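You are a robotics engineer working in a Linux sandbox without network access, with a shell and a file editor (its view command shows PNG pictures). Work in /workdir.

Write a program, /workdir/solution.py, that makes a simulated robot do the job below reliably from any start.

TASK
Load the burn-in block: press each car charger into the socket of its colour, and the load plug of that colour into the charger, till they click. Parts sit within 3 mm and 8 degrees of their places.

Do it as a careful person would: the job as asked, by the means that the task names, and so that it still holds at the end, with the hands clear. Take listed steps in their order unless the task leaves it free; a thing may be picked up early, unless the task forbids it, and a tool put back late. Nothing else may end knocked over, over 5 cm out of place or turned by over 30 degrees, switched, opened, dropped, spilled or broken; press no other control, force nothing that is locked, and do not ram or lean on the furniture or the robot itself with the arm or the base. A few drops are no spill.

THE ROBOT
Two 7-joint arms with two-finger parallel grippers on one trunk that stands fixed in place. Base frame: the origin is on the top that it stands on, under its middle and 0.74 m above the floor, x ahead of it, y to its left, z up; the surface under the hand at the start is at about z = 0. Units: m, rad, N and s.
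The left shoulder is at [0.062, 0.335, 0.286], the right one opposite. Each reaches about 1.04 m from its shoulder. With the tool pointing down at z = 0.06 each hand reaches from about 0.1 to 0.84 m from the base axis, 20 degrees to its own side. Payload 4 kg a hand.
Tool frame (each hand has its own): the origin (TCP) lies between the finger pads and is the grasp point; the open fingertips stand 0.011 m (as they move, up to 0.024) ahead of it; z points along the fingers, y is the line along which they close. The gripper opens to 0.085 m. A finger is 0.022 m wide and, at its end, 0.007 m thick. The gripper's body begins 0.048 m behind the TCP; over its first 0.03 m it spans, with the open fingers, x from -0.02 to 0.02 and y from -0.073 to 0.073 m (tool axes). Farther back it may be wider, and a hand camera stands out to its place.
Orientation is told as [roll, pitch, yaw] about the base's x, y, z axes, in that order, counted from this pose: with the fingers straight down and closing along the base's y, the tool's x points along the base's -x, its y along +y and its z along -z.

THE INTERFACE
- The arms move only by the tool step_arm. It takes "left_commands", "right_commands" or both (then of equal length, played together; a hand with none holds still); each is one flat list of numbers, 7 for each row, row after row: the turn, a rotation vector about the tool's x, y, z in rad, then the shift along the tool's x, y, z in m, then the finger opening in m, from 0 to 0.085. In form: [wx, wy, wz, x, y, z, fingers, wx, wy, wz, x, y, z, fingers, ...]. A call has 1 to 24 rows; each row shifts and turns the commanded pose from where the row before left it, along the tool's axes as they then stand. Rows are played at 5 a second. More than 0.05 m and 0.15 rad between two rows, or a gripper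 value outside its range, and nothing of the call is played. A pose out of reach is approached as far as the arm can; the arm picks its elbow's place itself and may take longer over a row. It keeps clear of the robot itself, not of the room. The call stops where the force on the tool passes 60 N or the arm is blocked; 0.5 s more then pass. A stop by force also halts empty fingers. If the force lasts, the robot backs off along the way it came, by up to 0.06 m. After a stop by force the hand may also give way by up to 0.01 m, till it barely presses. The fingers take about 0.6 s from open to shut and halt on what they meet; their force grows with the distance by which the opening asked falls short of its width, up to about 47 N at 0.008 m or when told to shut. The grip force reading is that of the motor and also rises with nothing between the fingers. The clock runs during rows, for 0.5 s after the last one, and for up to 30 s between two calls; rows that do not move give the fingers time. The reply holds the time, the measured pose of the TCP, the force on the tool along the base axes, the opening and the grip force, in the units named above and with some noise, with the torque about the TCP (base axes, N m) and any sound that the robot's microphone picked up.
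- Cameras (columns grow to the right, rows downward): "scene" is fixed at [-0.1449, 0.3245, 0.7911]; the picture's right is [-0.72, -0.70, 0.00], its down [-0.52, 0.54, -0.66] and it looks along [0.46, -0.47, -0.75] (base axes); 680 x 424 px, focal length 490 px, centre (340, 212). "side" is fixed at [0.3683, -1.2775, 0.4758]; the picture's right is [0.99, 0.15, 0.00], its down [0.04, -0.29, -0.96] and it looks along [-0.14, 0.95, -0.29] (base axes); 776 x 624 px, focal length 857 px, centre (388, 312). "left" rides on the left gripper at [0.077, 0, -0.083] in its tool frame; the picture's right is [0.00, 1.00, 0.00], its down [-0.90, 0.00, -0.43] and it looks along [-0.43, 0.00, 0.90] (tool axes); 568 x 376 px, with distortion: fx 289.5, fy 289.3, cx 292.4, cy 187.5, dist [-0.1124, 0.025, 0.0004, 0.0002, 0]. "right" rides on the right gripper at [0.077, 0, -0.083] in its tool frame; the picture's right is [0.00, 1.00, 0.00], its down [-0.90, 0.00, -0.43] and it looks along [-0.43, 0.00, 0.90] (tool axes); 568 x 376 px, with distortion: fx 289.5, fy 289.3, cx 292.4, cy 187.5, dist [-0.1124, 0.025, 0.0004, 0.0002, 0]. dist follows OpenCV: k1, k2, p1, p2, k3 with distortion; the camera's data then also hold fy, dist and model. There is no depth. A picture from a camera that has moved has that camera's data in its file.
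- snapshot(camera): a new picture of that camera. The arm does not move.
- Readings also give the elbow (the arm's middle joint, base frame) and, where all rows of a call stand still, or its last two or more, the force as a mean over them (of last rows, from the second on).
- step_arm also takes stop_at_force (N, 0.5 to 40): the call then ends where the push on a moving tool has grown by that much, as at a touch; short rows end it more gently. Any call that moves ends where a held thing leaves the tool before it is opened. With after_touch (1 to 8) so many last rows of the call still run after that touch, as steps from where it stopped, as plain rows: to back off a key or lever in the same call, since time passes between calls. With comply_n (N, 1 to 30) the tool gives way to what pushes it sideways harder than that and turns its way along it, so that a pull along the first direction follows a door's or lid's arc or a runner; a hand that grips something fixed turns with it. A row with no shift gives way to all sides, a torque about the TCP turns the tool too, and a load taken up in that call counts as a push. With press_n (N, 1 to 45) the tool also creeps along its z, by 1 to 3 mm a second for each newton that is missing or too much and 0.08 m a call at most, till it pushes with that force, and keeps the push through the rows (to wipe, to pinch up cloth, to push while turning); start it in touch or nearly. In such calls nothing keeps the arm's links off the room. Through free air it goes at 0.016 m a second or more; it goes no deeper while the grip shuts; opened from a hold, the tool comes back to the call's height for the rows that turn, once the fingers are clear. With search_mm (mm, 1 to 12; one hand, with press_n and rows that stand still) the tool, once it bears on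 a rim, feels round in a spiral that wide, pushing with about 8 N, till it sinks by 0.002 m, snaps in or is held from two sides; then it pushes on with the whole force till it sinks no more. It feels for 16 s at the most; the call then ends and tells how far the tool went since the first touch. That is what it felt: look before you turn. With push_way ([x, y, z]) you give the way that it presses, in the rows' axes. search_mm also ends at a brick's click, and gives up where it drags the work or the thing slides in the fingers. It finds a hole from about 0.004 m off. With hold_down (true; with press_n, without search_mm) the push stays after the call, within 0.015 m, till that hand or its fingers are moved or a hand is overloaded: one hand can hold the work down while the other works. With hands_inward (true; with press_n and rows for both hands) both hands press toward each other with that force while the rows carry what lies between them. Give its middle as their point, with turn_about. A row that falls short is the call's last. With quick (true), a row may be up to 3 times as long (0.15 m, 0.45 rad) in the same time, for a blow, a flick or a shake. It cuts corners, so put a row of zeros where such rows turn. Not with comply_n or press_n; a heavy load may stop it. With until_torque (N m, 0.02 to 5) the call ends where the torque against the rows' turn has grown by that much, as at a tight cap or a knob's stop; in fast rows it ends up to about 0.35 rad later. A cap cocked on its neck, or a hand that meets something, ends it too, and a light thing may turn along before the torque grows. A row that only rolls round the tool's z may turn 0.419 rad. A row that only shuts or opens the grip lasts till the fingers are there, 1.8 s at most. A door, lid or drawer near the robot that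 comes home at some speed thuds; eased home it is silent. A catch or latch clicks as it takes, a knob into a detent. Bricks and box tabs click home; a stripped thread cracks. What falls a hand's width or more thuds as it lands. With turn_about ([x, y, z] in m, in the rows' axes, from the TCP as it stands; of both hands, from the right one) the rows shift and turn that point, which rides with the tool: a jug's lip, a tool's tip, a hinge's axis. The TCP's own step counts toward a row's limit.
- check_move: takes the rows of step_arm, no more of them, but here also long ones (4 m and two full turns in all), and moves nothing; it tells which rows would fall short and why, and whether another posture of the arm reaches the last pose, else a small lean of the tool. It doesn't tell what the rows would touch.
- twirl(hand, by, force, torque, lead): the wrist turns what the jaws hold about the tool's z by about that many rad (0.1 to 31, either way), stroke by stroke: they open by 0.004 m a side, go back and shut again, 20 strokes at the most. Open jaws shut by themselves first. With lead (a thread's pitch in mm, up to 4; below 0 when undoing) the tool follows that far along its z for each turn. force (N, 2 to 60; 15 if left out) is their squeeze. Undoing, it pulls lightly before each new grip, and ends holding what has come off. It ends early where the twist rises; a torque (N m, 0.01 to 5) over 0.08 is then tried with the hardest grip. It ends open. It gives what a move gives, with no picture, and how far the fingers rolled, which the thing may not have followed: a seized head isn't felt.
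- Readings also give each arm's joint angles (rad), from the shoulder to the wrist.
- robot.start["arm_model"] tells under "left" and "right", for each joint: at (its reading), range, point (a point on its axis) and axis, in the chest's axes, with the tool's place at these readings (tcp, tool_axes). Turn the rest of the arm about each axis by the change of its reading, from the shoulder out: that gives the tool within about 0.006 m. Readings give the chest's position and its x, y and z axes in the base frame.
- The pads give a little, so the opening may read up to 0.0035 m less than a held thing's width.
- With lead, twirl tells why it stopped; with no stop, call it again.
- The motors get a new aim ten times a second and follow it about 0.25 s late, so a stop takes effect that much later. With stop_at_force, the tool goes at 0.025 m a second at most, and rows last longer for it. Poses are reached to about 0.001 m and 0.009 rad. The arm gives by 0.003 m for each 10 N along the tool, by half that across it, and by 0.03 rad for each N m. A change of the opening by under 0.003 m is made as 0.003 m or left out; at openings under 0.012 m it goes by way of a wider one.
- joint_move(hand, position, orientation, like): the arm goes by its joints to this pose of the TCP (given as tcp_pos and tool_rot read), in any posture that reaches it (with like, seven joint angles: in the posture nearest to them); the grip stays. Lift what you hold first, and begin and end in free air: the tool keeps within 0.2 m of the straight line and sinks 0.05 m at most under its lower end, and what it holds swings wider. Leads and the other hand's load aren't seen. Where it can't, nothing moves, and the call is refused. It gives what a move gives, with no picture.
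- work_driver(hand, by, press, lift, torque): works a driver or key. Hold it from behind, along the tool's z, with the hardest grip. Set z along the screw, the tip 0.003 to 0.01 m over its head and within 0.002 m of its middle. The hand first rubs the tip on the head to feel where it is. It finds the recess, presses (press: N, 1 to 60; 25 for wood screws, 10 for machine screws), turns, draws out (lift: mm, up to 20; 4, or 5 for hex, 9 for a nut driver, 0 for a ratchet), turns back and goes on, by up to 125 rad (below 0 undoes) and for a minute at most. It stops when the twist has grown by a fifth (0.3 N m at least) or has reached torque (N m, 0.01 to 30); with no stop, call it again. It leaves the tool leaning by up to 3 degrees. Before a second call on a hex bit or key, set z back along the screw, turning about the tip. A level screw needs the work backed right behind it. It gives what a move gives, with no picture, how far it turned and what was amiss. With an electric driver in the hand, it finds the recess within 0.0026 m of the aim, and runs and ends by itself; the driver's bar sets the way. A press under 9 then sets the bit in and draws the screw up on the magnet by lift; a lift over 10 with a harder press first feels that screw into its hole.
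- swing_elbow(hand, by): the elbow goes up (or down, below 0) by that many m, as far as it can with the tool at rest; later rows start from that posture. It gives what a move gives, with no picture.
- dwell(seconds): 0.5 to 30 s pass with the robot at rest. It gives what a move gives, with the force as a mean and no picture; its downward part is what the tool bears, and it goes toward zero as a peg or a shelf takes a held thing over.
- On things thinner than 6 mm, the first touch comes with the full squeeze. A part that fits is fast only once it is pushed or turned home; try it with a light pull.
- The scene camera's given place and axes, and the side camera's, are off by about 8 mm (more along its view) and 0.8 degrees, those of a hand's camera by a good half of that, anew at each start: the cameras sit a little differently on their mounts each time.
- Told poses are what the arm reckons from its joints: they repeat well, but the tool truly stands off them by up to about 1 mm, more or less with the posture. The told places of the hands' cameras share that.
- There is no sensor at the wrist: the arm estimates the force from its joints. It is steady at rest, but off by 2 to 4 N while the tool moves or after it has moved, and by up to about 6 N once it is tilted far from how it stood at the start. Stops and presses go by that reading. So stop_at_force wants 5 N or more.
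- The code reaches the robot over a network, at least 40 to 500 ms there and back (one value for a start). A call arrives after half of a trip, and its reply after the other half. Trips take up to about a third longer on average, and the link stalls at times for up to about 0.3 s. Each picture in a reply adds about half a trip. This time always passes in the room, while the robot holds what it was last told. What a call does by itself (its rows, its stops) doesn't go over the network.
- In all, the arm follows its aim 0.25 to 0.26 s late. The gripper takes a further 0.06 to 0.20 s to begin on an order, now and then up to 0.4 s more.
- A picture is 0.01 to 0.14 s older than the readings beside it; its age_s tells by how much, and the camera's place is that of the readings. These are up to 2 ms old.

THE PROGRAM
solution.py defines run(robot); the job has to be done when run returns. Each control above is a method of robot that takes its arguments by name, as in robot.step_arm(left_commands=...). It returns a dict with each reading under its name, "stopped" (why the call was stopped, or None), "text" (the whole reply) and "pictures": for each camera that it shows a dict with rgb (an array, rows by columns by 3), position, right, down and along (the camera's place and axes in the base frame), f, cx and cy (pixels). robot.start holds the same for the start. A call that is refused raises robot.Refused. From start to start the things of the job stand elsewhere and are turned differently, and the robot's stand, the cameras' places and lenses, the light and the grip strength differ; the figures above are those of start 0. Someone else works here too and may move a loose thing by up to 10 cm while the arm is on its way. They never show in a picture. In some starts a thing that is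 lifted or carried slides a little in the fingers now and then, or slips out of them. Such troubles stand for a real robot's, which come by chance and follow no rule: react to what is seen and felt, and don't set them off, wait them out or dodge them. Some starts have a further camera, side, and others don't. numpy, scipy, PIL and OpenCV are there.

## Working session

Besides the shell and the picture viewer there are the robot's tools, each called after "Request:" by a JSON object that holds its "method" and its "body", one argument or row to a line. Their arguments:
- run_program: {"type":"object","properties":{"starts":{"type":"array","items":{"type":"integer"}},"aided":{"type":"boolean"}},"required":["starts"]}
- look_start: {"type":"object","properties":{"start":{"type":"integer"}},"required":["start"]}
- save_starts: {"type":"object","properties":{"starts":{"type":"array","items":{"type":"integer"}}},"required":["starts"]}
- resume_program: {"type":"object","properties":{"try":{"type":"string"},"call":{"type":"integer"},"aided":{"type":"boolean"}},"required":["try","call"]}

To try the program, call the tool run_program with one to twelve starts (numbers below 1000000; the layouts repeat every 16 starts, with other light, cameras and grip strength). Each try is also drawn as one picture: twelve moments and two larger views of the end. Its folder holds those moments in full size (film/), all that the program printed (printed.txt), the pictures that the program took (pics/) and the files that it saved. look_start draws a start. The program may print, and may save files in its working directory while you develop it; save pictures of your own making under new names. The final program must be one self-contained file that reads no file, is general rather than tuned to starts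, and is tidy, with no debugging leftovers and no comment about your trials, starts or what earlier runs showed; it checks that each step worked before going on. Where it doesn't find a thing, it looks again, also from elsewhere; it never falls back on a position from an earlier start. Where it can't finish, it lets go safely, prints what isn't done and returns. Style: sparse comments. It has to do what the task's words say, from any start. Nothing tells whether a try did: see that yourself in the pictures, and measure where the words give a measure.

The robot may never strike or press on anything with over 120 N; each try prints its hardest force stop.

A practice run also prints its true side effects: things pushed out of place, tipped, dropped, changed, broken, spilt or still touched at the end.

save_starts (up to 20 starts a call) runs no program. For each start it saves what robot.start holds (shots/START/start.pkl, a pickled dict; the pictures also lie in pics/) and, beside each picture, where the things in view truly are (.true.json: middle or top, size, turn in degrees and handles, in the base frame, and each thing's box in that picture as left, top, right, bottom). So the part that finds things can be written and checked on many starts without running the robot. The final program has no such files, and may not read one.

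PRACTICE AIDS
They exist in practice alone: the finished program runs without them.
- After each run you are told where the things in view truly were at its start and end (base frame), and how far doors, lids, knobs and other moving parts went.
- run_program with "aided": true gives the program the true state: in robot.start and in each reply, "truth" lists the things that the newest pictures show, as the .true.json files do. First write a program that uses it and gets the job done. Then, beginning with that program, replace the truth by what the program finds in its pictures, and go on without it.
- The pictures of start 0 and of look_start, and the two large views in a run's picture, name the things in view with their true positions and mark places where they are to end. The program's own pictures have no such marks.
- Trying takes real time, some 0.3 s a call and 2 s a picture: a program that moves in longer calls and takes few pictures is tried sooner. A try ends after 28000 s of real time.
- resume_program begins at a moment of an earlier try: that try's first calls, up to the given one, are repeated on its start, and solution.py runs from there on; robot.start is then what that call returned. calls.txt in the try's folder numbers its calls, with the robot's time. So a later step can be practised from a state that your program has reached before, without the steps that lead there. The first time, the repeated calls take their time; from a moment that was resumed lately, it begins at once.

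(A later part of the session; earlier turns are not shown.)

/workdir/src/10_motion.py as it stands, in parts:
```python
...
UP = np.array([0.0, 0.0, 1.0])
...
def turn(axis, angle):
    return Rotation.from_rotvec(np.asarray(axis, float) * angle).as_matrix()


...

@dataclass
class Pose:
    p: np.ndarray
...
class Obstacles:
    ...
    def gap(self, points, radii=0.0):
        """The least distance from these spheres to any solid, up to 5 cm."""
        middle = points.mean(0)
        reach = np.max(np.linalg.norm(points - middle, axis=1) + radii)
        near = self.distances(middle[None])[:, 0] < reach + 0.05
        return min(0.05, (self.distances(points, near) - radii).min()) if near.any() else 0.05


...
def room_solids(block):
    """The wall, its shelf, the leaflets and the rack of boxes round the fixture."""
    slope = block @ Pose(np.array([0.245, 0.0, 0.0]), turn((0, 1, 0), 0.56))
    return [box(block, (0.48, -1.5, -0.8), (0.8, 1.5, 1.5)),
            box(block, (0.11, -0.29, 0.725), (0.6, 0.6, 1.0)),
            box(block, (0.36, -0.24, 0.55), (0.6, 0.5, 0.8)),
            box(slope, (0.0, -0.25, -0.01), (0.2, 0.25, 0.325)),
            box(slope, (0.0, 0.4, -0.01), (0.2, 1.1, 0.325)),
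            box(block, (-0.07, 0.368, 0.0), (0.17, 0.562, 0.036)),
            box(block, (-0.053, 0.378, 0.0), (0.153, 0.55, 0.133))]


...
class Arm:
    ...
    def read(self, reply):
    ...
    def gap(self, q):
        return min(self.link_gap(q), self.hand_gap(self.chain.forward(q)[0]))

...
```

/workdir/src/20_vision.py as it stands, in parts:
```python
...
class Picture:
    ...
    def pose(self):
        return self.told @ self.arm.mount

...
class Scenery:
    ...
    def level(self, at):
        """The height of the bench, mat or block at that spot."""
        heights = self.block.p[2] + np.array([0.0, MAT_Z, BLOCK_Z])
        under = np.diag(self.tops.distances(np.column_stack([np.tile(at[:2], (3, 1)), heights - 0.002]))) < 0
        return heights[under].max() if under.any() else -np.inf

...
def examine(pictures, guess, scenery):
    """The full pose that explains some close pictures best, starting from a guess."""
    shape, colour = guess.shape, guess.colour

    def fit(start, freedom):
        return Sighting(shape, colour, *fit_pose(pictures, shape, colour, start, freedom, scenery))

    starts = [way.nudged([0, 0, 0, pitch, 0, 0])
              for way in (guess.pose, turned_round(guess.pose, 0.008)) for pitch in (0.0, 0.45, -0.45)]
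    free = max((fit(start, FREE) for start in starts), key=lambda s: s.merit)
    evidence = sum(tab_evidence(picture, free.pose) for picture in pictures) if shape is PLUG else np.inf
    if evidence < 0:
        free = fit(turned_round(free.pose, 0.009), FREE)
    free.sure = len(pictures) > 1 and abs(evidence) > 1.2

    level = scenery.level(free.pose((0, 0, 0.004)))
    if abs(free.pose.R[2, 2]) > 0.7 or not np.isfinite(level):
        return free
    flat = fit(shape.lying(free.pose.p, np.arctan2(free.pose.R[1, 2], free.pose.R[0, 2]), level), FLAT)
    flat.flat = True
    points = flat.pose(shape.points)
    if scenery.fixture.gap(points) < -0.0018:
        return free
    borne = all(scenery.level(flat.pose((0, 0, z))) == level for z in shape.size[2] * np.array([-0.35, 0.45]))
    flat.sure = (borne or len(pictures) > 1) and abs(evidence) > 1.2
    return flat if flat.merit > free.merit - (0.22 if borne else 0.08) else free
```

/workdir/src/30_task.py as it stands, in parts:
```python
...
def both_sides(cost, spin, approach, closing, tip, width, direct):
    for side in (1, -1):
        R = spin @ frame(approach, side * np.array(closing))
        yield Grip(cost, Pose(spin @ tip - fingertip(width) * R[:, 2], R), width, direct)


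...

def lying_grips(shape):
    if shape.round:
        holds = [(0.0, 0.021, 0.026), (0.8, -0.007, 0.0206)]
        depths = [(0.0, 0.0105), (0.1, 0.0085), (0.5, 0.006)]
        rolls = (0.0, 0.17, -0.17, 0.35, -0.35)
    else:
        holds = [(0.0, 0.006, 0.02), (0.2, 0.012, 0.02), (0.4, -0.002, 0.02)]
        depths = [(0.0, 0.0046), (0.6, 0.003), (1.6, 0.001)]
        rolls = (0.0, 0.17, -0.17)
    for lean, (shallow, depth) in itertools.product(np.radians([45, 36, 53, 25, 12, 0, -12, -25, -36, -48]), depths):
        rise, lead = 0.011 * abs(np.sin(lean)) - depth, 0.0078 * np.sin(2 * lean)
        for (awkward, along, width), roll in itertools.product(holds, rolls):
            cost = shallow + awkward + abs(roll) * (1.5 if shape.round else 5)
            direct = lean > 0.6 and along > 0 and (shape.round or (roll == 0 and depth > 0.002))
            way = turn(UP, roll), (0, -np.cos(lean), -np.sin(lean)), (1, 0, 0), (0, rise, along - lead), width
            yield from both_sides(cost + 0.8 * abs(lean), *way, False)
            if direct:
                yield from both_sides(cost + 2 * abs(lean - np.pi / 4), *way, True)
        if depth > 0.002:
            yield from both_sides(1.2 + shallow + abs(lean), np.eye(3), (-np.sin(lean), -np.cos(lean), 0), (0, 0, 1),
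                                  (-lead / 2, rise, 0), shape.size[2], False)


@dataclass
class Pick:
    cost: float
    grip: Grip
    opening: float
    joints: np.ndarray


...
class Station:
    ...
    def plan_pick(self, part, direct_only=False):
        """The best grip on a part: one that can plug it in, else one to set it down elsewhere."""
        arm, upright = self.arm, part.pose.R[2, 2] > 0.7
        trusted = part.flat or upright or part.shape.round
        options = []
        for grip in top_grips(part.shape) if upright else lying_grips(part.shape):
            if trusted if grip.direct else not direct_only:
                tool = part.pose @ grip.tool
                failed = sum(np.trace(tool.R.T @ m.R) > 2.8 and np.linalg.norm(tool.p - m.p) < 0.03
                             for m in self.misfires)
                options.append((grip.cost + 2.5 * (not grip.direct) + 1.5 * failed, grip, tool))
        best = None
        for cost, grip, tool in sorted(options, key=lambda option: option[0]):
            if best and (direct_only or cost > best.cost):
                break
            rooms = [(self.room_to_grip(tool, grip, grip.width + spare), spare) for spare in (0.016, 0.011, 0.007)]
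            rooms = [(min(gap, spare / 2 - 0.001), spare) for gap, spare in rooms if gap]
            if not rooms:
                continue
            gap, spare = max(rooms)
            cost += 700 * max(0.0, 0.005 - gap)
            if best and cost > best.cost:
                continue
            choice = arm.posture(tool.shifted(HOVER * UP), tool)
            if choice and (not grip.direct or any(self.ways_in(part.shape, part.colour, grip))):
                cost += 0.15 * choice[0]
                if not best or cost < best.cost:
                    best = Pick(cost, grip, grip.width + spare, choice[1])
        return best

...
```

View /workdir/pics/a.png

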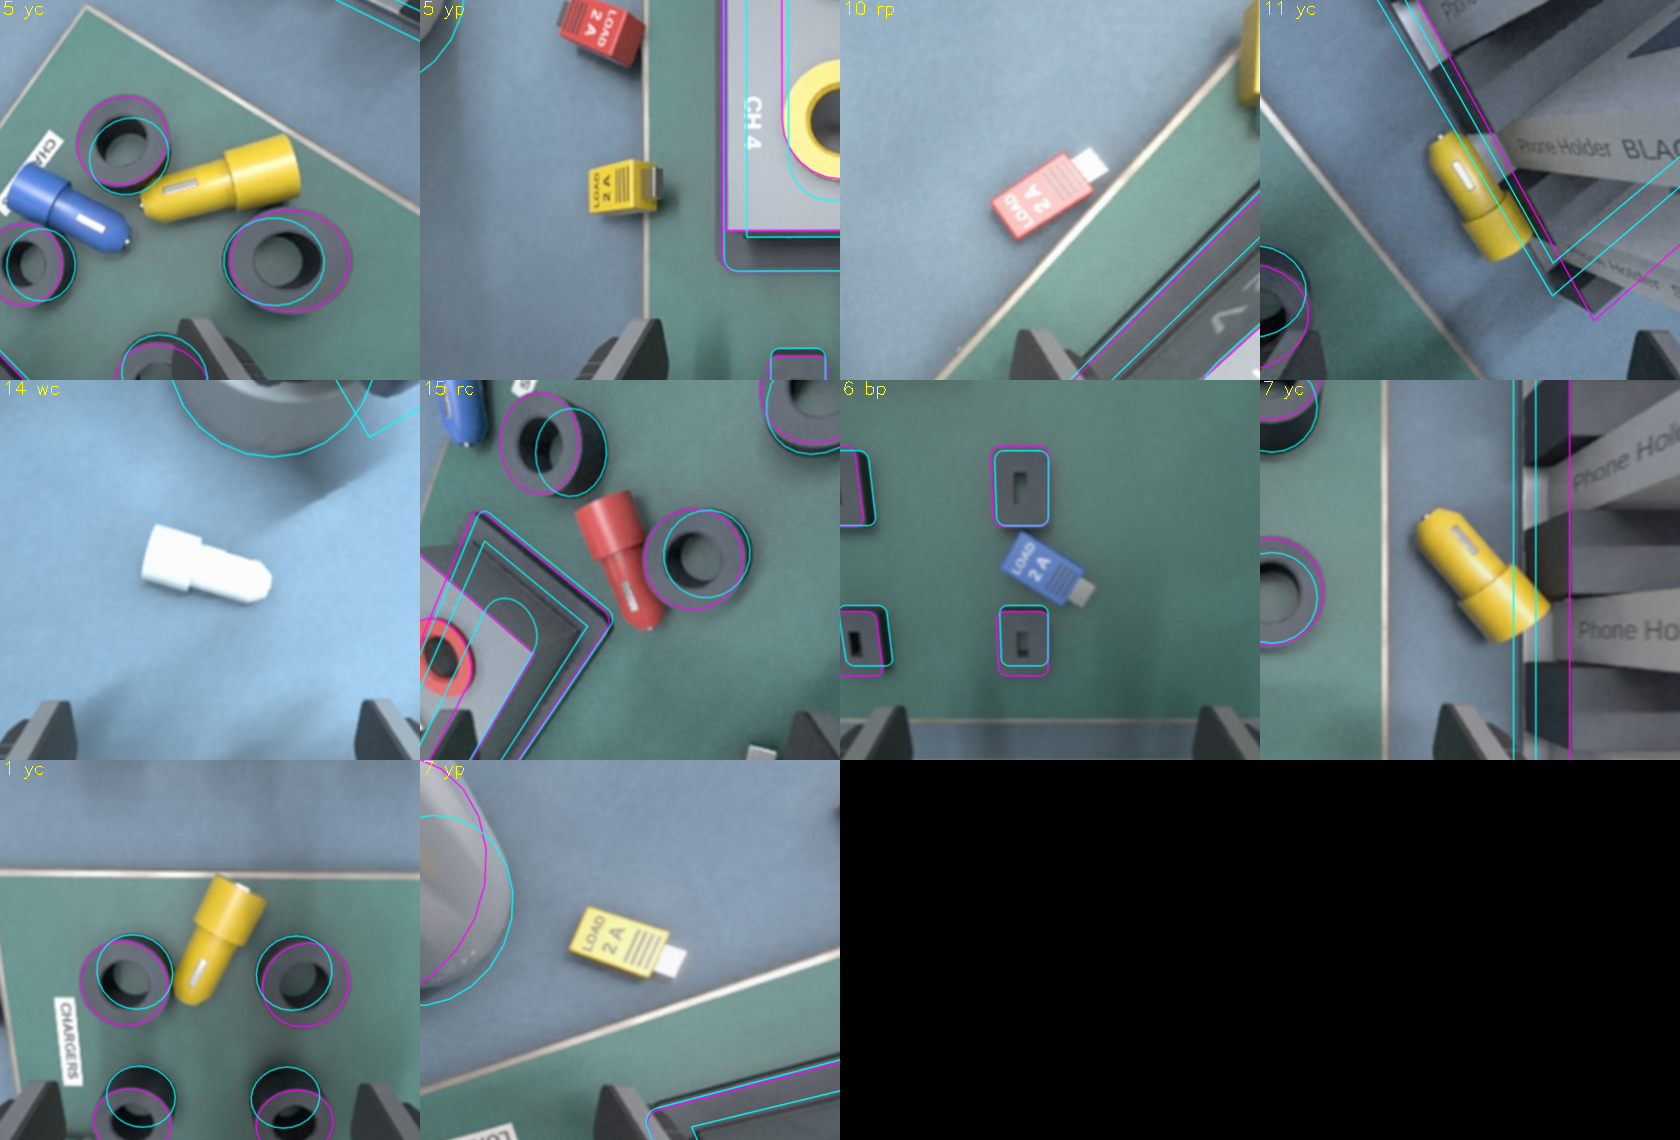

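```bash
cd /workdir && python3 - <<'E'
s=open('src/30_task.py').read()
a=s.index('def lying_grips('); b=s.index('@dataclass\nclass Pick')
s=s[:a]+'''def lying_grips(shape):
    """Grips across the part and from end to end; each list pairs a cost with a measure."""
    if shape.round:
        holds = [(0.0, 0.021, 0.026), (0.3, 0.026, 0.026), (0.8, 0.031, 0.026), (0.8, -0.007, 0.0206),
                 (1.1, -0.016, 0.0206)]
        depths = [(0.0, 0.0105), (0.1, 0.0085), (0.5, 0.006)]
        rolls = [(1.5 * abs(roll), roll) for roll in (0.0, 0.17, -0.17, 0.35, -0.35)]
    else:
        holds = [(0.0, 0.006, 0.02), (0.2, 0.012, 0.02), (0.4, -0.002, 0.02), (0.8, 0.02, 0.02), (0.8, -0.01, 0.02)]
        depths = [(0.0, 0.0046), (0.6, 0.003), (1.6, 0.001)]
        rolls = [(5 * abs(roll), roll) for roll in (0.0, 0.17, -0.17)]
    leans = np.radians([45, 36, 53, 62, 25, 12, 0, -12, -25, -36, -48, -60])
    for lean, (shallow, depth) in itertools.product(leans, depths):
        rise, lead = 0.011 * abs(np.sin(lean)) - depth, 0.0078 * np.sin(2 * lean)
        for (awkward, along, width), (skewed, roll) in itertools.product(holds, rolls):
            cost = shallow + awkward + skewed
            way = turn(UP, roll), (0, -np.cos(lean), -np.sin(lean)), (1, 0, 0), (0, rise, along - lead), width
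            yield from both_sides(cost + 0.8 * abs(lean), *way, False)
            if 0.6 < lean < 1.0 and along > 0 and cost < 0.7:
                yield from both_sides(cost + 2 * abs(lean - np.pi / 4), *way, True)
        for aside in (0.0, 0.003, -0.003, 0.006, -0.006):
            tip = np.array([aside - lead / 2, rise, 0])
            approach, across = np.array([[-np.sin(lean), -np.cos(lean), 0], [np.cos(lean), -np.sin(lean), 0]])
            margin = min(tip @ approach, 0.011 - abs(tip @ across)) + (0.0 if shape.round else 0.002)
            if margin > 0.0025:
                cost = 1.2 + abs(lean) + 60 * abs(aside) + 300 * max(0.0, 0.0065 - margin)
                yield from both_sides(cost, np.eye(3), approach, (0, 0, 1), tip, shape.size[2], False)


'''+s[b:]
s=s.replace("grip.cost + 2.5 * (not grip.direct)","grip.cost + 2.0 * (not grip.direct)")
open('src/30_task.py','w').write(s)
s=open('src/20_vision.py').read()
s=s.replace('''    borne = all(scenery.level(flat.pose((0, 0, z))) == level for z in shape.size[2] * np.array([-0.35, 0.45]))
''','''    borne = all(scenery.level(flat.pose((0, 0, z))) == level for z in shape.size[2] * np.array([-0.35, 0.45]))
    borne &= scenery.fixture.gap(points + 0.002 * UP) > 0.001
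''').replace("(0.22 if borne else 0.08)","(0.22 if borne else 0.07)")
open('src/20_vision.py','w').write(s)
E
sed -i 's/box(block, (-0.07, 0.368, 0.0), (0.17, 0.562, 0.036))/box(block, (-0.07, 0.371, 0.0), (0.17, 0.56, 0.035))/; s/box(block, (-0.053, 0.378, 0.0), (0.153, 0.55, 0.133))/box(block, (-0.053, 0.38, 0.0), (0.153, 0.55, 0.133))/' src/10_motion.py
(python3 dev/plan.py 0 1 2 3 4 5 6 7 > /tmp/p1.txt 2>&1 &  python3 dev/plan.py 8 9 10 11 12 13 14 15 > /tmp/p2.txt 2>&1; wait); cat /tmp/p1.txt /tmp/p2.txt | grep -E "start|NO|\?\?|cost [4-9]|\+7|Error|line"
```

```text
start 0
start 1
  yc ?? flat=0 sure=1 tilt 85 m0.93 stage cost 4.1 w26+11 lean -12 side -0 cam down -> [0.12 0.15] [0.5 0.9] [4.5 0.2s]
start 2
start 3
  wc ?? flat=0 sure=1 tilt 85 m0.86 stage cost 2.2 w26+16 lean -0 side -0 cam down -> [0.16 0.1 ] [-0.9  0.5] [0.5 0.6s]
  bp  m0.86 D cost 2.5 w20+7 lean 45 side -0 cam down [0.2 0.0s]
start 4
  rp  m0.81 stage cost 4.4 w43+16 lean -0 side 12 cam down -> [0.12 0.1 ] [-0. -1.] [2.3 0.2s]
start 5
  yc  m0.91 stage cost 4.9 w60+16 lean -0 side -0 cam up -> [0.16 0.15] [0.5 0.9] [5.4 0.2s]
start 6
  bp  m0.86 stage cost 5.7 w43+11 lean -0 side -12 cam down -> [ 0.16 -0.15] [-0.5  0.9] [3.2 1.0s]
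start 7
  wc  m0.80 D cost 2.4 w26+7 lean 36 side -0 cam up [0.6 0.0s]
  yc  m0.90 stage cost 4.6 w21+11 lean -36 side -0 cam up -> [0.12 0.15] [0.5 0.9] [5.0 0.4s]
  bp  m0.87 stage cost 4.3 w43+16 lean -0 side -12 cam down -> [ 0.12 -0.15] [0. 1.] [2.0 0.1s]
  yp  m0.82 stage cost 4.8 w20+16 lean -36 side -0 cam up -> [ 0.12 -0.1 ] [-0. -1.] [2.6 3.4s]
start 8
  rp  m0.85 stage cost 4.7 w43+16 lean -0 side 12 cam down -> [ 0.16 -0.15] [-0. -1.] [3.0 0.1s]
  bp ?? flat=0 sure=1 tilt 90 m0.94 stage cost 5.1 w43+16 lean -0 side 36 cam down -> [ 0.12 -0.15] [-0.5 -0.9] [3.2 3.1s]
  yp  m0.92 stage cost 5.0 w20+7 lean 25 side -0 cam down -> [ 0.13 -0.1 ] [ 0.9 -0.5] [4.2 0.1s]
start 9
  bp  m0.90 D cost 2.4 w20+7 lean 45 side -0 cam down [0.2 0.0s]
start 10
  rp  m0.91 NONE [3.5 0.0s]
start 11
  yc  m0.82 NONE [5.0 0.0s]
  wp ?? flat=1 sure=1 tilt 97 m0.78 D cost 0.5 w20+16 lean 45 side -0 cam up [0.2 0.0s]
start 12
start 13
  bc  m0.93 stage cost 4.3 w21+11 lean -12 side -10 cam down -> [0.12 0.1 ] [-0.9 -0.5] [5.1 0.6s]
  yp  m0.86 stage cost 5.0 w43+16 lean -0 side -36 cam down -> [ 0.13 -0.1 ] [ 0.9 -0.5] [3.1 0.6s]
start 14
  wc  m0.88 stage cost 5.3 w26+11 lean 45 side -14 cam down -> [0.16 0.15] [-0.5 -0.9] [6.6 0.3s]
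start 15
  rc  m0.91 stage cost 4.1 w26+11 lean -0 side -0 cam up -> [0.16 0.  ] [-0.9  0.5] [4.9 0.3s]
  rp  m0.86 stage cost 4.2 w43+16 lean -0 side -12 cam down -> [ 0.12 -0.1 ] [0.9 0.5] [1.9 0.1s]
```

```bash
cd /workdir && wc src/* dev/* && cat build.sh
```

```text
  415  2113 17886 src/10_motion.py
  428  2373 20442 src/20_vision.py
  553  2940 26555 src/30_task.py
   67   443  3594 dev/collect.py
   60   178  3314 dev/lib.py
   39   151  2443 dev/plan.py
    2     6   156 dev/v1.py
   17    39   744 dev/v2.py
   22    77  1190 dev/v3.py
    8    16   495 dev/v4.py
   18    75  1012 dev/v5.py
   30   121  1893 dev/v6.py
   30   121  1786 dev/v7.py
    6    10   294 dev/v8.py
   12    29   861 dev/v9.py
 1707  8692 82665 total
#!/bin/bash
cd /workdir; cat src/*.py "$@" > solution.py; python3 -m py_compile solution.py
```

```bash
cd /workdir && cat src/10_motion.py
```

```text
"""Loads the burn-in block: each charger into its socket, then each load plug into its charger."""
import itertools
from dataclasses import dataclass, field

import cv2
import numpy as np
from scipy.optimize import least_squares
from scipy.spatial.transform import Rotation

UP = np.array([0.0, 0.0, 1.0])
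TOOL_DOWN = np.diag([-1.0, 1.0, -1.0])
CAMERA_AT = np.array([0.077, 0.0, -0.083])
CAMERA_AXES = np.array([[0.0, -0.9028, -0.43], [1.0, 0.0, 0.0], [0.0, -0.43, 0.9028]])
WIDE_OPEN = 0.085
COLOURS = ("red", "white", "blue", "yellow")

# The fixture, in the block's frame: origin on the bench under its middle, y along the sockets.
MAT_Z, BLOCK_Z, RING_Z, SOCKET_Z = 0.012, 0.060, 0.0622, 0.063
SOCKET_RADIUS, SOCKET_PITCH = 0.019, 0.060
RINGS = [(x, y) for x in (-0.015, 0.065) for y in (0.19, 0.26)]
HOLDERS = [(x, -y) for x, y in RINGS]


class Setback(Exception):
    """A step did not work; the caller may look again and retry."""


# ---------------------------------------------------------------- geometry

def unit(v):
    v = np.asarray(v, float)
    return v / np.linalg.norm(v, axis=-1, keepdims=True)


def turn(axis, angle):
    return Rotation.from_rotvec(np.asarray(axis, float) * angle).as_matrix()


def frame(z, y=None):
    """Axes with the given z, and y as near to the given one as can be."""
    z = unit(z)
    y = np.eye(3)[np.argmin(np.abs(z))] if y is None else np.asarray(y, float)
    y = unit(y - z * (z @ y))
    return np.column_stack([np.cross(y, z), y, z])


def angle_about(axis, a, b):
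    return np.arctan2(axis @ np.cross(a, b), a @ b - (a @ axis) * (b @ axis))


def wrap(angle, period=2 * np.pi):
    return (angle + period / 2) % period - period / 2


@dataclass
class Pose:
    p: np.ndarray
    R: np.ndarray = field(default_factory=lambda: np.eye(3))

    def __matmul__(self, other):
        return Pose(self.p + self.R @ other.p, self.R @ other.R)

    def __call__(self, points):
        return np.asarray(points) @ self.R.T + self.p

    def inv(self):
        return Pose(-self.R.T @ self.p, self.R.T)

    def shifted(self, by):
        return Pose(self.p + by, self.R)

    def nudged(self, six):
        return self @ Pose(np.asarray(six[:3], float), turn(six[3:6], 1.0))


@dataclass
class Solid:
    """A box whose edges along z are rounded; with full rounding, a cylinder."""
    pose: Pose
    half: tuple
    rounding: float = 0.0


def box(pose, low, high, rounding=0.0):
    low, high = np.array(low, float), np.array(high, float)
    return Solid(pose @ Pose((low + high) / 2), (high - low) / 2, rounding)


def rod(a, b, radius):
    a, b = np.array(a, float), np.array(b, float)
    return Solid(Pose((a + b) / 2, frame(b - a)), (radius, radius, np.linalg.norm(b - a) / 2), radius)


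class Obstacles:
    def __init__(self, solids):
        self.R = np.array([s.pose.R for s in solids])
        self.origin = np.array([s.pose.p @ s.pose.R for s in solids])
        self.rounding = np.array([s.rounding for s in solids])
        self.core = np.array([s.half for s in solids]) - np.outer(self.rounding, [1, 1, 0])

    def distances(self, points, which=slice(None)):
        d = np.abs(points @ self.R[which] - self.origin[which, None]) - self.core[which, None]
        x, y, z = d[..., 0], d[..., 1], d[..., 2]
        side = np.hypot(np.maximum(x, 0), np.maximum(y, 0)) + np.minimum(np.maximum(x, y), 0)
        side -= self.rounding[which, None]
        return np.hypot(np.maximum(side, 0), np.maximum(z, 0)) + np.minimum(np.maximum(side, z), 0)

    def gap(self, points, radii=0.0):
        """The least distance from these spheres to any solid, up to 5 cm."""
        middle = points.mean(0)
        reach = np.max(np.linalg.norm(points - middle, axis=1) + radii)
        near = self.distances(middle[None])[:, 0] < reach + 0.05
        return min(0.05, (self.distances(points, near) - radii).min()) if near.any() else 0.05


def fixture_solids(block):
    solids = [box(block, (-0.35, -0.39, -0.05), (0.49, 1.35, 0.0)),
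              box(block, (-0.085, -0.31, -0.01), (0.235, 0.31, MAT_Z)),
              box(block, (-0.0475, -0.14, 0.0), (0.0475, 0.14, 0.016), 0.006),
              box(block, (-0.0375, -0.125, 0.0), (0.0375, 0.125, BLOCK_Z)),
              box(block, (-0.019, -0.109, 0.0), (0.019, 0.109, SOCKET_Z), 0.019),
              box(block, (0.03, -0.115, 0.025), (0.046, -0.095, 0.047))]
    solids += [rod(block((x, y, 0.0)), block((x, y, 0.038)), 0.019) for x, y in RINGS]
    solids += [box(block, (x - 0.012, y - 0.016, 0.0), (x + 0.012, y + 0.016, 0.026), 0.004) for x, y in HOLDERS]
    return solids


def room_solids(block):
    """The wall, its shelf, the leaflets and the rack of boxes round the fixture."""
    slope = block @ Pose(np.array([0.245, 0.0, 0.0]), turn((0, 1, 0), 0.56))
    return [box(block, (0.48, -1.5, -0.8), (0.8, 1.5, 1.5)),
            box(block, (0.11, -0.29, 0.725), (0.6, 0.6, 1.0)),
            box(block, (0.36, -0.24, 0.55), (0.6, 0.5, 0.8)),
            box(slope, (0.0, -0.25, -0.01), (0.2, 0.25, 0.325)),
            box(slope, (0.0, 0.4, -0.01), (0.2, 1.1, 0.325)),
            box(block, (-0.07, 0.371, 0.0), (0.17, 0.56, 0.035)),
            box(block, (-0.053, 0.38, 0.0), (0.153, 0.55, 0.133))]


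def unseen_solids():
    """Where the arms don't go before the bench has been seen."""
    base = Pose(np.zeros(3))
    return [box(base, (-1, -1.5, -1), (1, 1.5, 0.15)), box(base, (0.34, -1.5, 0.725), (1, 1.5, 1)),
            box(base, (0.6, -1.5, 0), (1, 1.5, 1))]


def stand_solids():
    """The camera mast between the arms."""
    return [rod((0, 0, 0), (0, 0, 0.1), 0.052),
            box(Pose(np.zeros(3)), (-0.11, -0.032, 0.09), (0.08, 0.032, 0.128)),
            rod((-0.005, 0, 0.12), (-0.17, 0, 0.77), 0.03),
            rod((-0.14, -0.08, 0.86), (-0.14, 0.08, 0.86), 0.09)]


# ---------------------------------------------------------------- the hand's shape

def lattice(xs, ys, zs):
    return np.array(list(itertools.product(xs, ys, zs)), float)


def fingertip(opening):
    """How far the fingertips stand ahead of the TCP."""
    return np.sqrt(0.0572 ** 2 - (opening / 2 - 0.005) ** 2) - 0.033


def finger_points(opening):
    tip, half = fingertip(opening), opening / 2
    points = []
    for back, thick, wide in ((0, 7, 11), (4, 7.5, 11), (9, 8, 11), (15, 10, 11), (22, 12, 11), (29, 15, 12),
                              (34, 20, 20), (38, 27, 20), (46, 33, 20)):
        ys = half + np.linspace(0, thick, 2 + int(thick > 14)) / 1000
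        points.append(lattice(np.linspace(-wide, wide, 5) / 1000, ys, [tip - back / 1000]))
    knuckle = lattice(np.linspace(-0.02, 0.02, 5), [0.065 + 0.1 * opening], [-0.062])
    points += [knuckle + (points[-1][2::3] - knuckle) * share for share in (-0.3, 0.0, 0.33, 0.66)]
    points = np.vstack(points)
    return np.vstack([points, points * [1, -1, 1]])


def body_spheres():
    """The gripper's body with its side box and cameras, and the wrist, as x, y, z, radius."""
    groups = [(lattice([0], [-0.022, 0, 0.022], [-0.066, -0.085]), 0.022),
              (lattice([-0.044], [-0.01, 0.01], [-0.091, -0.109]), 0.014),
              (lattice([0.081], [0], [-0.096]), 0.023),
              (lattice([0.052], [0], [-0.113]), 0.012),
              (lattice([0.066], [-0.033, -0.011, 0.011, 0.033], [-0.149]), 0.02),
              (lattice([0], [0], np.arange(-0.125, -0.3, -0.028)), 0.046)]
    return np.vstack([np.column_stack([c, np.full(len(c), r)]) for c, r in groups])


BODY = body_spheres()


# ---------------------------------------------------------------- kinematics

class Chain:
    UPPER_ARM, FOREARM, HAND = 0.421, 0.3143, 0.3095

    def __init__(self, start, name):
        model = start["arm_model"][name]
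        chest = Pose(np.array(start["chest position"]), np.array(start["chest axes"]).T)
        self.zero = np.array(model["at"])
        self.low, self.high = np.array(model["range"]).T
        self.points = chest(model["point"])
        self.axes = unit(np.array(model["axis"]) @ chest.R.T)
        self.tool = chest @ Pose(np.array(model["tcp"]), frame(model["tool_axes"][2], model["tool_axes"][1]))
        self.cross = np.array([np.cross(np.eye(3), a) for a in self.axes])
        self.cross2 = self.cross @ self.cross
        self.shoulder = np.append(self.points[0, :2], self.points[1, 2])

    def forward(self, q):
        """The tool's pose, and a point on each joint's axis and that axis."""
        d = (q - self.zero)[:, None, None]
        turns = np.eye(3) + np.sin(d) * self.cross + (1 - np.cos(d)) * self.cross2
        R, p = np.eye(3), np.zeros(3)
        points, axes = np.empty((7, 3)), np.empty((7, 3))
        for i in range(7):
            points[i], axes[i] = R @ self.points[i] + p, R @ self.axes[i]
            R = R @ turns[i]
            p = points[i] - R @ self.points[i]
        return Pose(p, R) @ self.tool, points, axes

    def slack(self, q):
        return np.minimum(q - self.low, self.high - q)

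    def inverse(self, pose, swivel):
        """The elbow-up posture with the third joint at `swivel`, or None."""
        wrist = pose.p - self.HAND * pose.R[:, 2]
        d = wrist - self.shoulder
        a, b = self.UPPER_ARM, self.FOREARM
        cosine = (d @ d - a * a - b * b) / (2 * a * b)
        if not np.cos(self.high[3]) < cosine < 0.97:
            return None
        bend = np.arccos(cosine)
        lean = np.arctan2(np.hypot(d[0], d[1]), d[2]) - np.arctan2(b * np.sin(bend), a + b * cosine)
        q = np.array([np.arctan2(d[1], d[0]) * np.sign(self.axes[0, 2]), lean, swivel, bend, 0.0, 1.0, 0.0])
        moving = [0, 1, 3]
        for _ in range(12):
            _, points, axes = self.forward(q)
            miss = wrist - points[5]
            if miss @ miss < 1e-8:
                break
            step = np.linalg.lstsq(np.cross(axes[moving], points[5] - points[moving]).T, miss, rcond=None)[0]
            q[moving] += step * min(1.0, 0.5 / np.abs(step).max())
        else:
            return None
        q[4] += angle_about(axes[4], axes[5], np.cross(points[5] - points[4], pose.R[:, 2]))
        for joint, column in ((5, 2), (6, 0)):
            tool, _, axes = self.forward(q)
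            q[joint] += angle_about(axes[joint], tool.R[:, column], pose.R[:, column])
        q = wrap(q)
        return q if self.slack(q).min() > 0 else None


# ---------------------------------------------------------------- an arm

class Arm:
    SLACK = np.array([0.3, 0.2, 0.3, 0.03, 0.3, 0.08, 0.22])

    def __init__(self, robot, name):
        self.robot, self.name = robot, name
        self.chain = Chain(robot.start, name)
        self.opening = WIDE_OPEN
        self.load = np.empty((0, 3))
        self.mount = Pose(np.zeros(3))
        self.obstacles = None
        self.sounds = []
        self.read(robot.start)
        self.aim = self.pose

    def read(self, reply):
        def value(key):
            return np.array(reply[f"{self.name}_{key}"], float)

        self.pose = Pose(value("tcp_pos"), Rotation.from_euler("xyz", value("tool_rot")).as_matrix() @ TOOL_DOWN)
        self.q, self.force, self.width = value("joint angles"), value("force"), float(value("grip_width"))
        self.stopped = reply["stopped"]
        if reply.get("heard"):
            self.sounds.append(str(reply["heard"]))

    def solids(self):
        _, points, _ = self.chain.forward(self.q)
        hand = box(self.pose, (-0.055, -0.075, -0.17), (0.1, 0.075, 0.025))
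        return [rod(points[1], points[3], 0.06), rod(points[3], points[5], 0.055),
                rod(points[5], self.pose.p, 0.05), hand]

    def pedestal(self):
        return rod(self.chain.shoulder * [1, 1, 0], self.chain.shoulder + 0.05 * UP, 0.05)

    # -- planning

    def hand_gap(self, pose, opening=None, loaded=True):
        fingers = finger_points(max(self.opening, self.width) if opening is None else opening)
        points = np.vstack([fingers, self.load]) if loaded else fingers
        return min(self.obstacles.gap(pose(points)), self.body_gap(pose))

    def body_gap(self, pose):
        return self.obstacles.gap(pose(BODY[:, :3]), BODY[:, 3])

    def link_gap(self, q):
        tool, points, _ = self.chain.forward(q)
        upper = np.linspace(points[1], points[3], 9)
        links = np.vstack([upper[3:], np.linspace(points[3], points[5], 7)])
        folded = np.linalg.norm(tool(BODY[:, :3])[:, None] - upper, axis=2).min(1) - BODY[:, 3] - 0.05
        return min(self.obstacles.gap(links, 0.055), folded.min())

    def gap(self, q):
        return min(self.link_gap(q), self.hand_gap(self.chain.forward(q)[0]))

    def posture(self, *poses, near=None):
        """The best posture for the first pose that also serves the others, as (cost, joints), or None."""
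        near = self.q if near is None else near
        found = []
        for swivel in (0.0, 0.45, -0.45, 0.9, -0.9):
            qs = list(itertools.takewhile(self.suits, (self.chain.inverse(p, swivel) for p in poses)))
            if len(qs) == len(poses) and np.ptp(qs, axis=0).max() < 1.7:
                found.append((np.abs(qs[0] - near).max() + 2 * abs(swivel), qs[0]))
            if found and found[-1][0] < 2 * abs(swivel) + 1.0:
                break
        return min(found, key=lambda item: item[0], default=None)

    def suits(self, q):
        return (q is not None and (self.chain.slack(q) > self.SLACK).all() and q[5] > 0.25
                and self.link_gap(q) > 0.015)

    def clear_way(self, a, b, margin):
        count = int(np.abs(b - a) @ [25, 25, 15, 20, 10, 12, 5]) + 3
        shares = np.random.default_rng(0).permutation(np.linspace(0, 1, count))
        return all(self.gap(a + (b - a) * s) > margin for s in shares)

    def raised(self, q, height):
        pose = self.chain.forward(q)[0]
        for outward in (0.0, 0.05, 0.1):
            shift = height * UP + outward * unit((pose.p - self.chain.shoulder) * [1, 1, 0])
            above = self.chain.inverse(pose.shifted(shift), q[2])
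            if above is not None and np.abs(above - q).max() < 1.2:
                return above
        return q

    def routes(self, start, goal):
        yield [goal]
        for height in (0.05, 0.1, 0.17):
            a, b = self.raised(start, height), self.raised(goal, height)
            yield from ([a, goal], [b, goal], [a, b, goal])
        rng = np.random.default_rng(1)
        for _ in range(150):
            a, b = self.raised(start, rng.uniform(0, 0.15)), self.raised(goal, rng.uniform(0, 0.15))
            via = np.clip(a + (b - a) * rng.uniform(0, 1, 7) + rng.normal(0, 0.25, 7),
                          self.chain.low + 0.1, self.chain.high - 0.1)
            yield [a, via, b, goal]

    def hops(self, a, b):
        """Splits a joint motion till the tool stays near a straight line in each piece."""
        line = np.array([self.chain.forward(q)[0].p for q in np.linspace(a, b, 9)])
        bulge = np.linalg.norm(line - np.linspace(line[0], line[-1], 9), axis=1).max()
        if bulge < 0.1 and line[:, 2].min() > min(line[0, 2], line[-1, 2]) - 0.02:
            return [b]
        return self.hops(a, (a + b) / 2) + self.hops((a + b) / 2, b)

    # -- moving

    def travel(self, pose, goal):
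        """Goes through free air to `pose` in the posture `goal`."""
        margin = min(0.02, 0.8 * self.gap(self.q) - 0.002, 0.8 * self.gap(goal) - 0.002)
        for route in self.routes(self.q, goal):
            legs = list(zip([self.q] + route, route))
            if all(self.gap(b) > margin for _, b in legs) and all(self.clear_way(*leg, margin) for leg in legs):
                break
        else:
            raise Setback("no clear way for the arm")
        for q in [q for a, b in legs if a is not b for q in self.hops(a, b)]:
            target = pose if q is goal else self.chain.forward(q)[0]
            angles = Rotation.from_matrix(target.R @ TOOL_DOWN).as_euler("xyz")
            try:
                self.read(self.robot.joint_move(hand=self.name, position=target.p.tolist(),
                                                orientation=angles.tolist(), like=q.tolist()))
            except self.robot.Refused as refusal:
                raise Setback(f"a move was refused: {refusal}") from None
            self.aim = self.pose if self.stopped else target
            if self.stopped:
                raise Setback(self.stopped)

    def go(self, pose, *later):
        choice = self.posture(pose, *later)
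        if choice is None:
            raise Setback("out of reach")
        self.travel(pose, choice[1])

    def slide(self, pose, step=0.02, rows=1, **options):
        """Moves the tool in a straight line; tells whether it got there without a stop."""
        spin = Rotation.from_matrix(self.aim.R.T @ pose.R).as_rotvec()
        shift = pose.p - self.aim.p
        rows = int(np.clip(np.ceil(max(np.linalg.norm(shift) / step, np.linalg.norm(spin) / 0.1)), rows, 24))
        commands = []
        for i in range(rows):
            R = self.aim.R @ turn(spin, i / rows)
            commands += [*spin / rows, *R.T @ shift / rows, self.opening]
        self.read(self.robot.step_arm(**{f"{self.name}_commands": [float(c) for c in commands]}, **options))
        self.aim = self.pose if self.stopped else pose
        return not self.stopped

    def settle(self, pose):
        """Takes out what the joints' friction has left of the way to `pose`."""
        for _ in range(2):
            short = pose.p - self.pose.p
            if np.linalg.norm(short) > 0.005:
                raise Setback("the hand fell short")
            if np.linalg.norm(short) > 0.0007:
                self.slide(self.aim.shifted(0.8 * short), rows=2)

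    def fingers(self, opening):
        self.opening = float(np.clip(opening, 0.0, WIDE_OPEN))
        self.slide(self.aim, rows=3)

    def camera_pose(self, tool):
        return tool @ Pose(CAMERA_AT, CAMERA_AXES) @ self.mount
```

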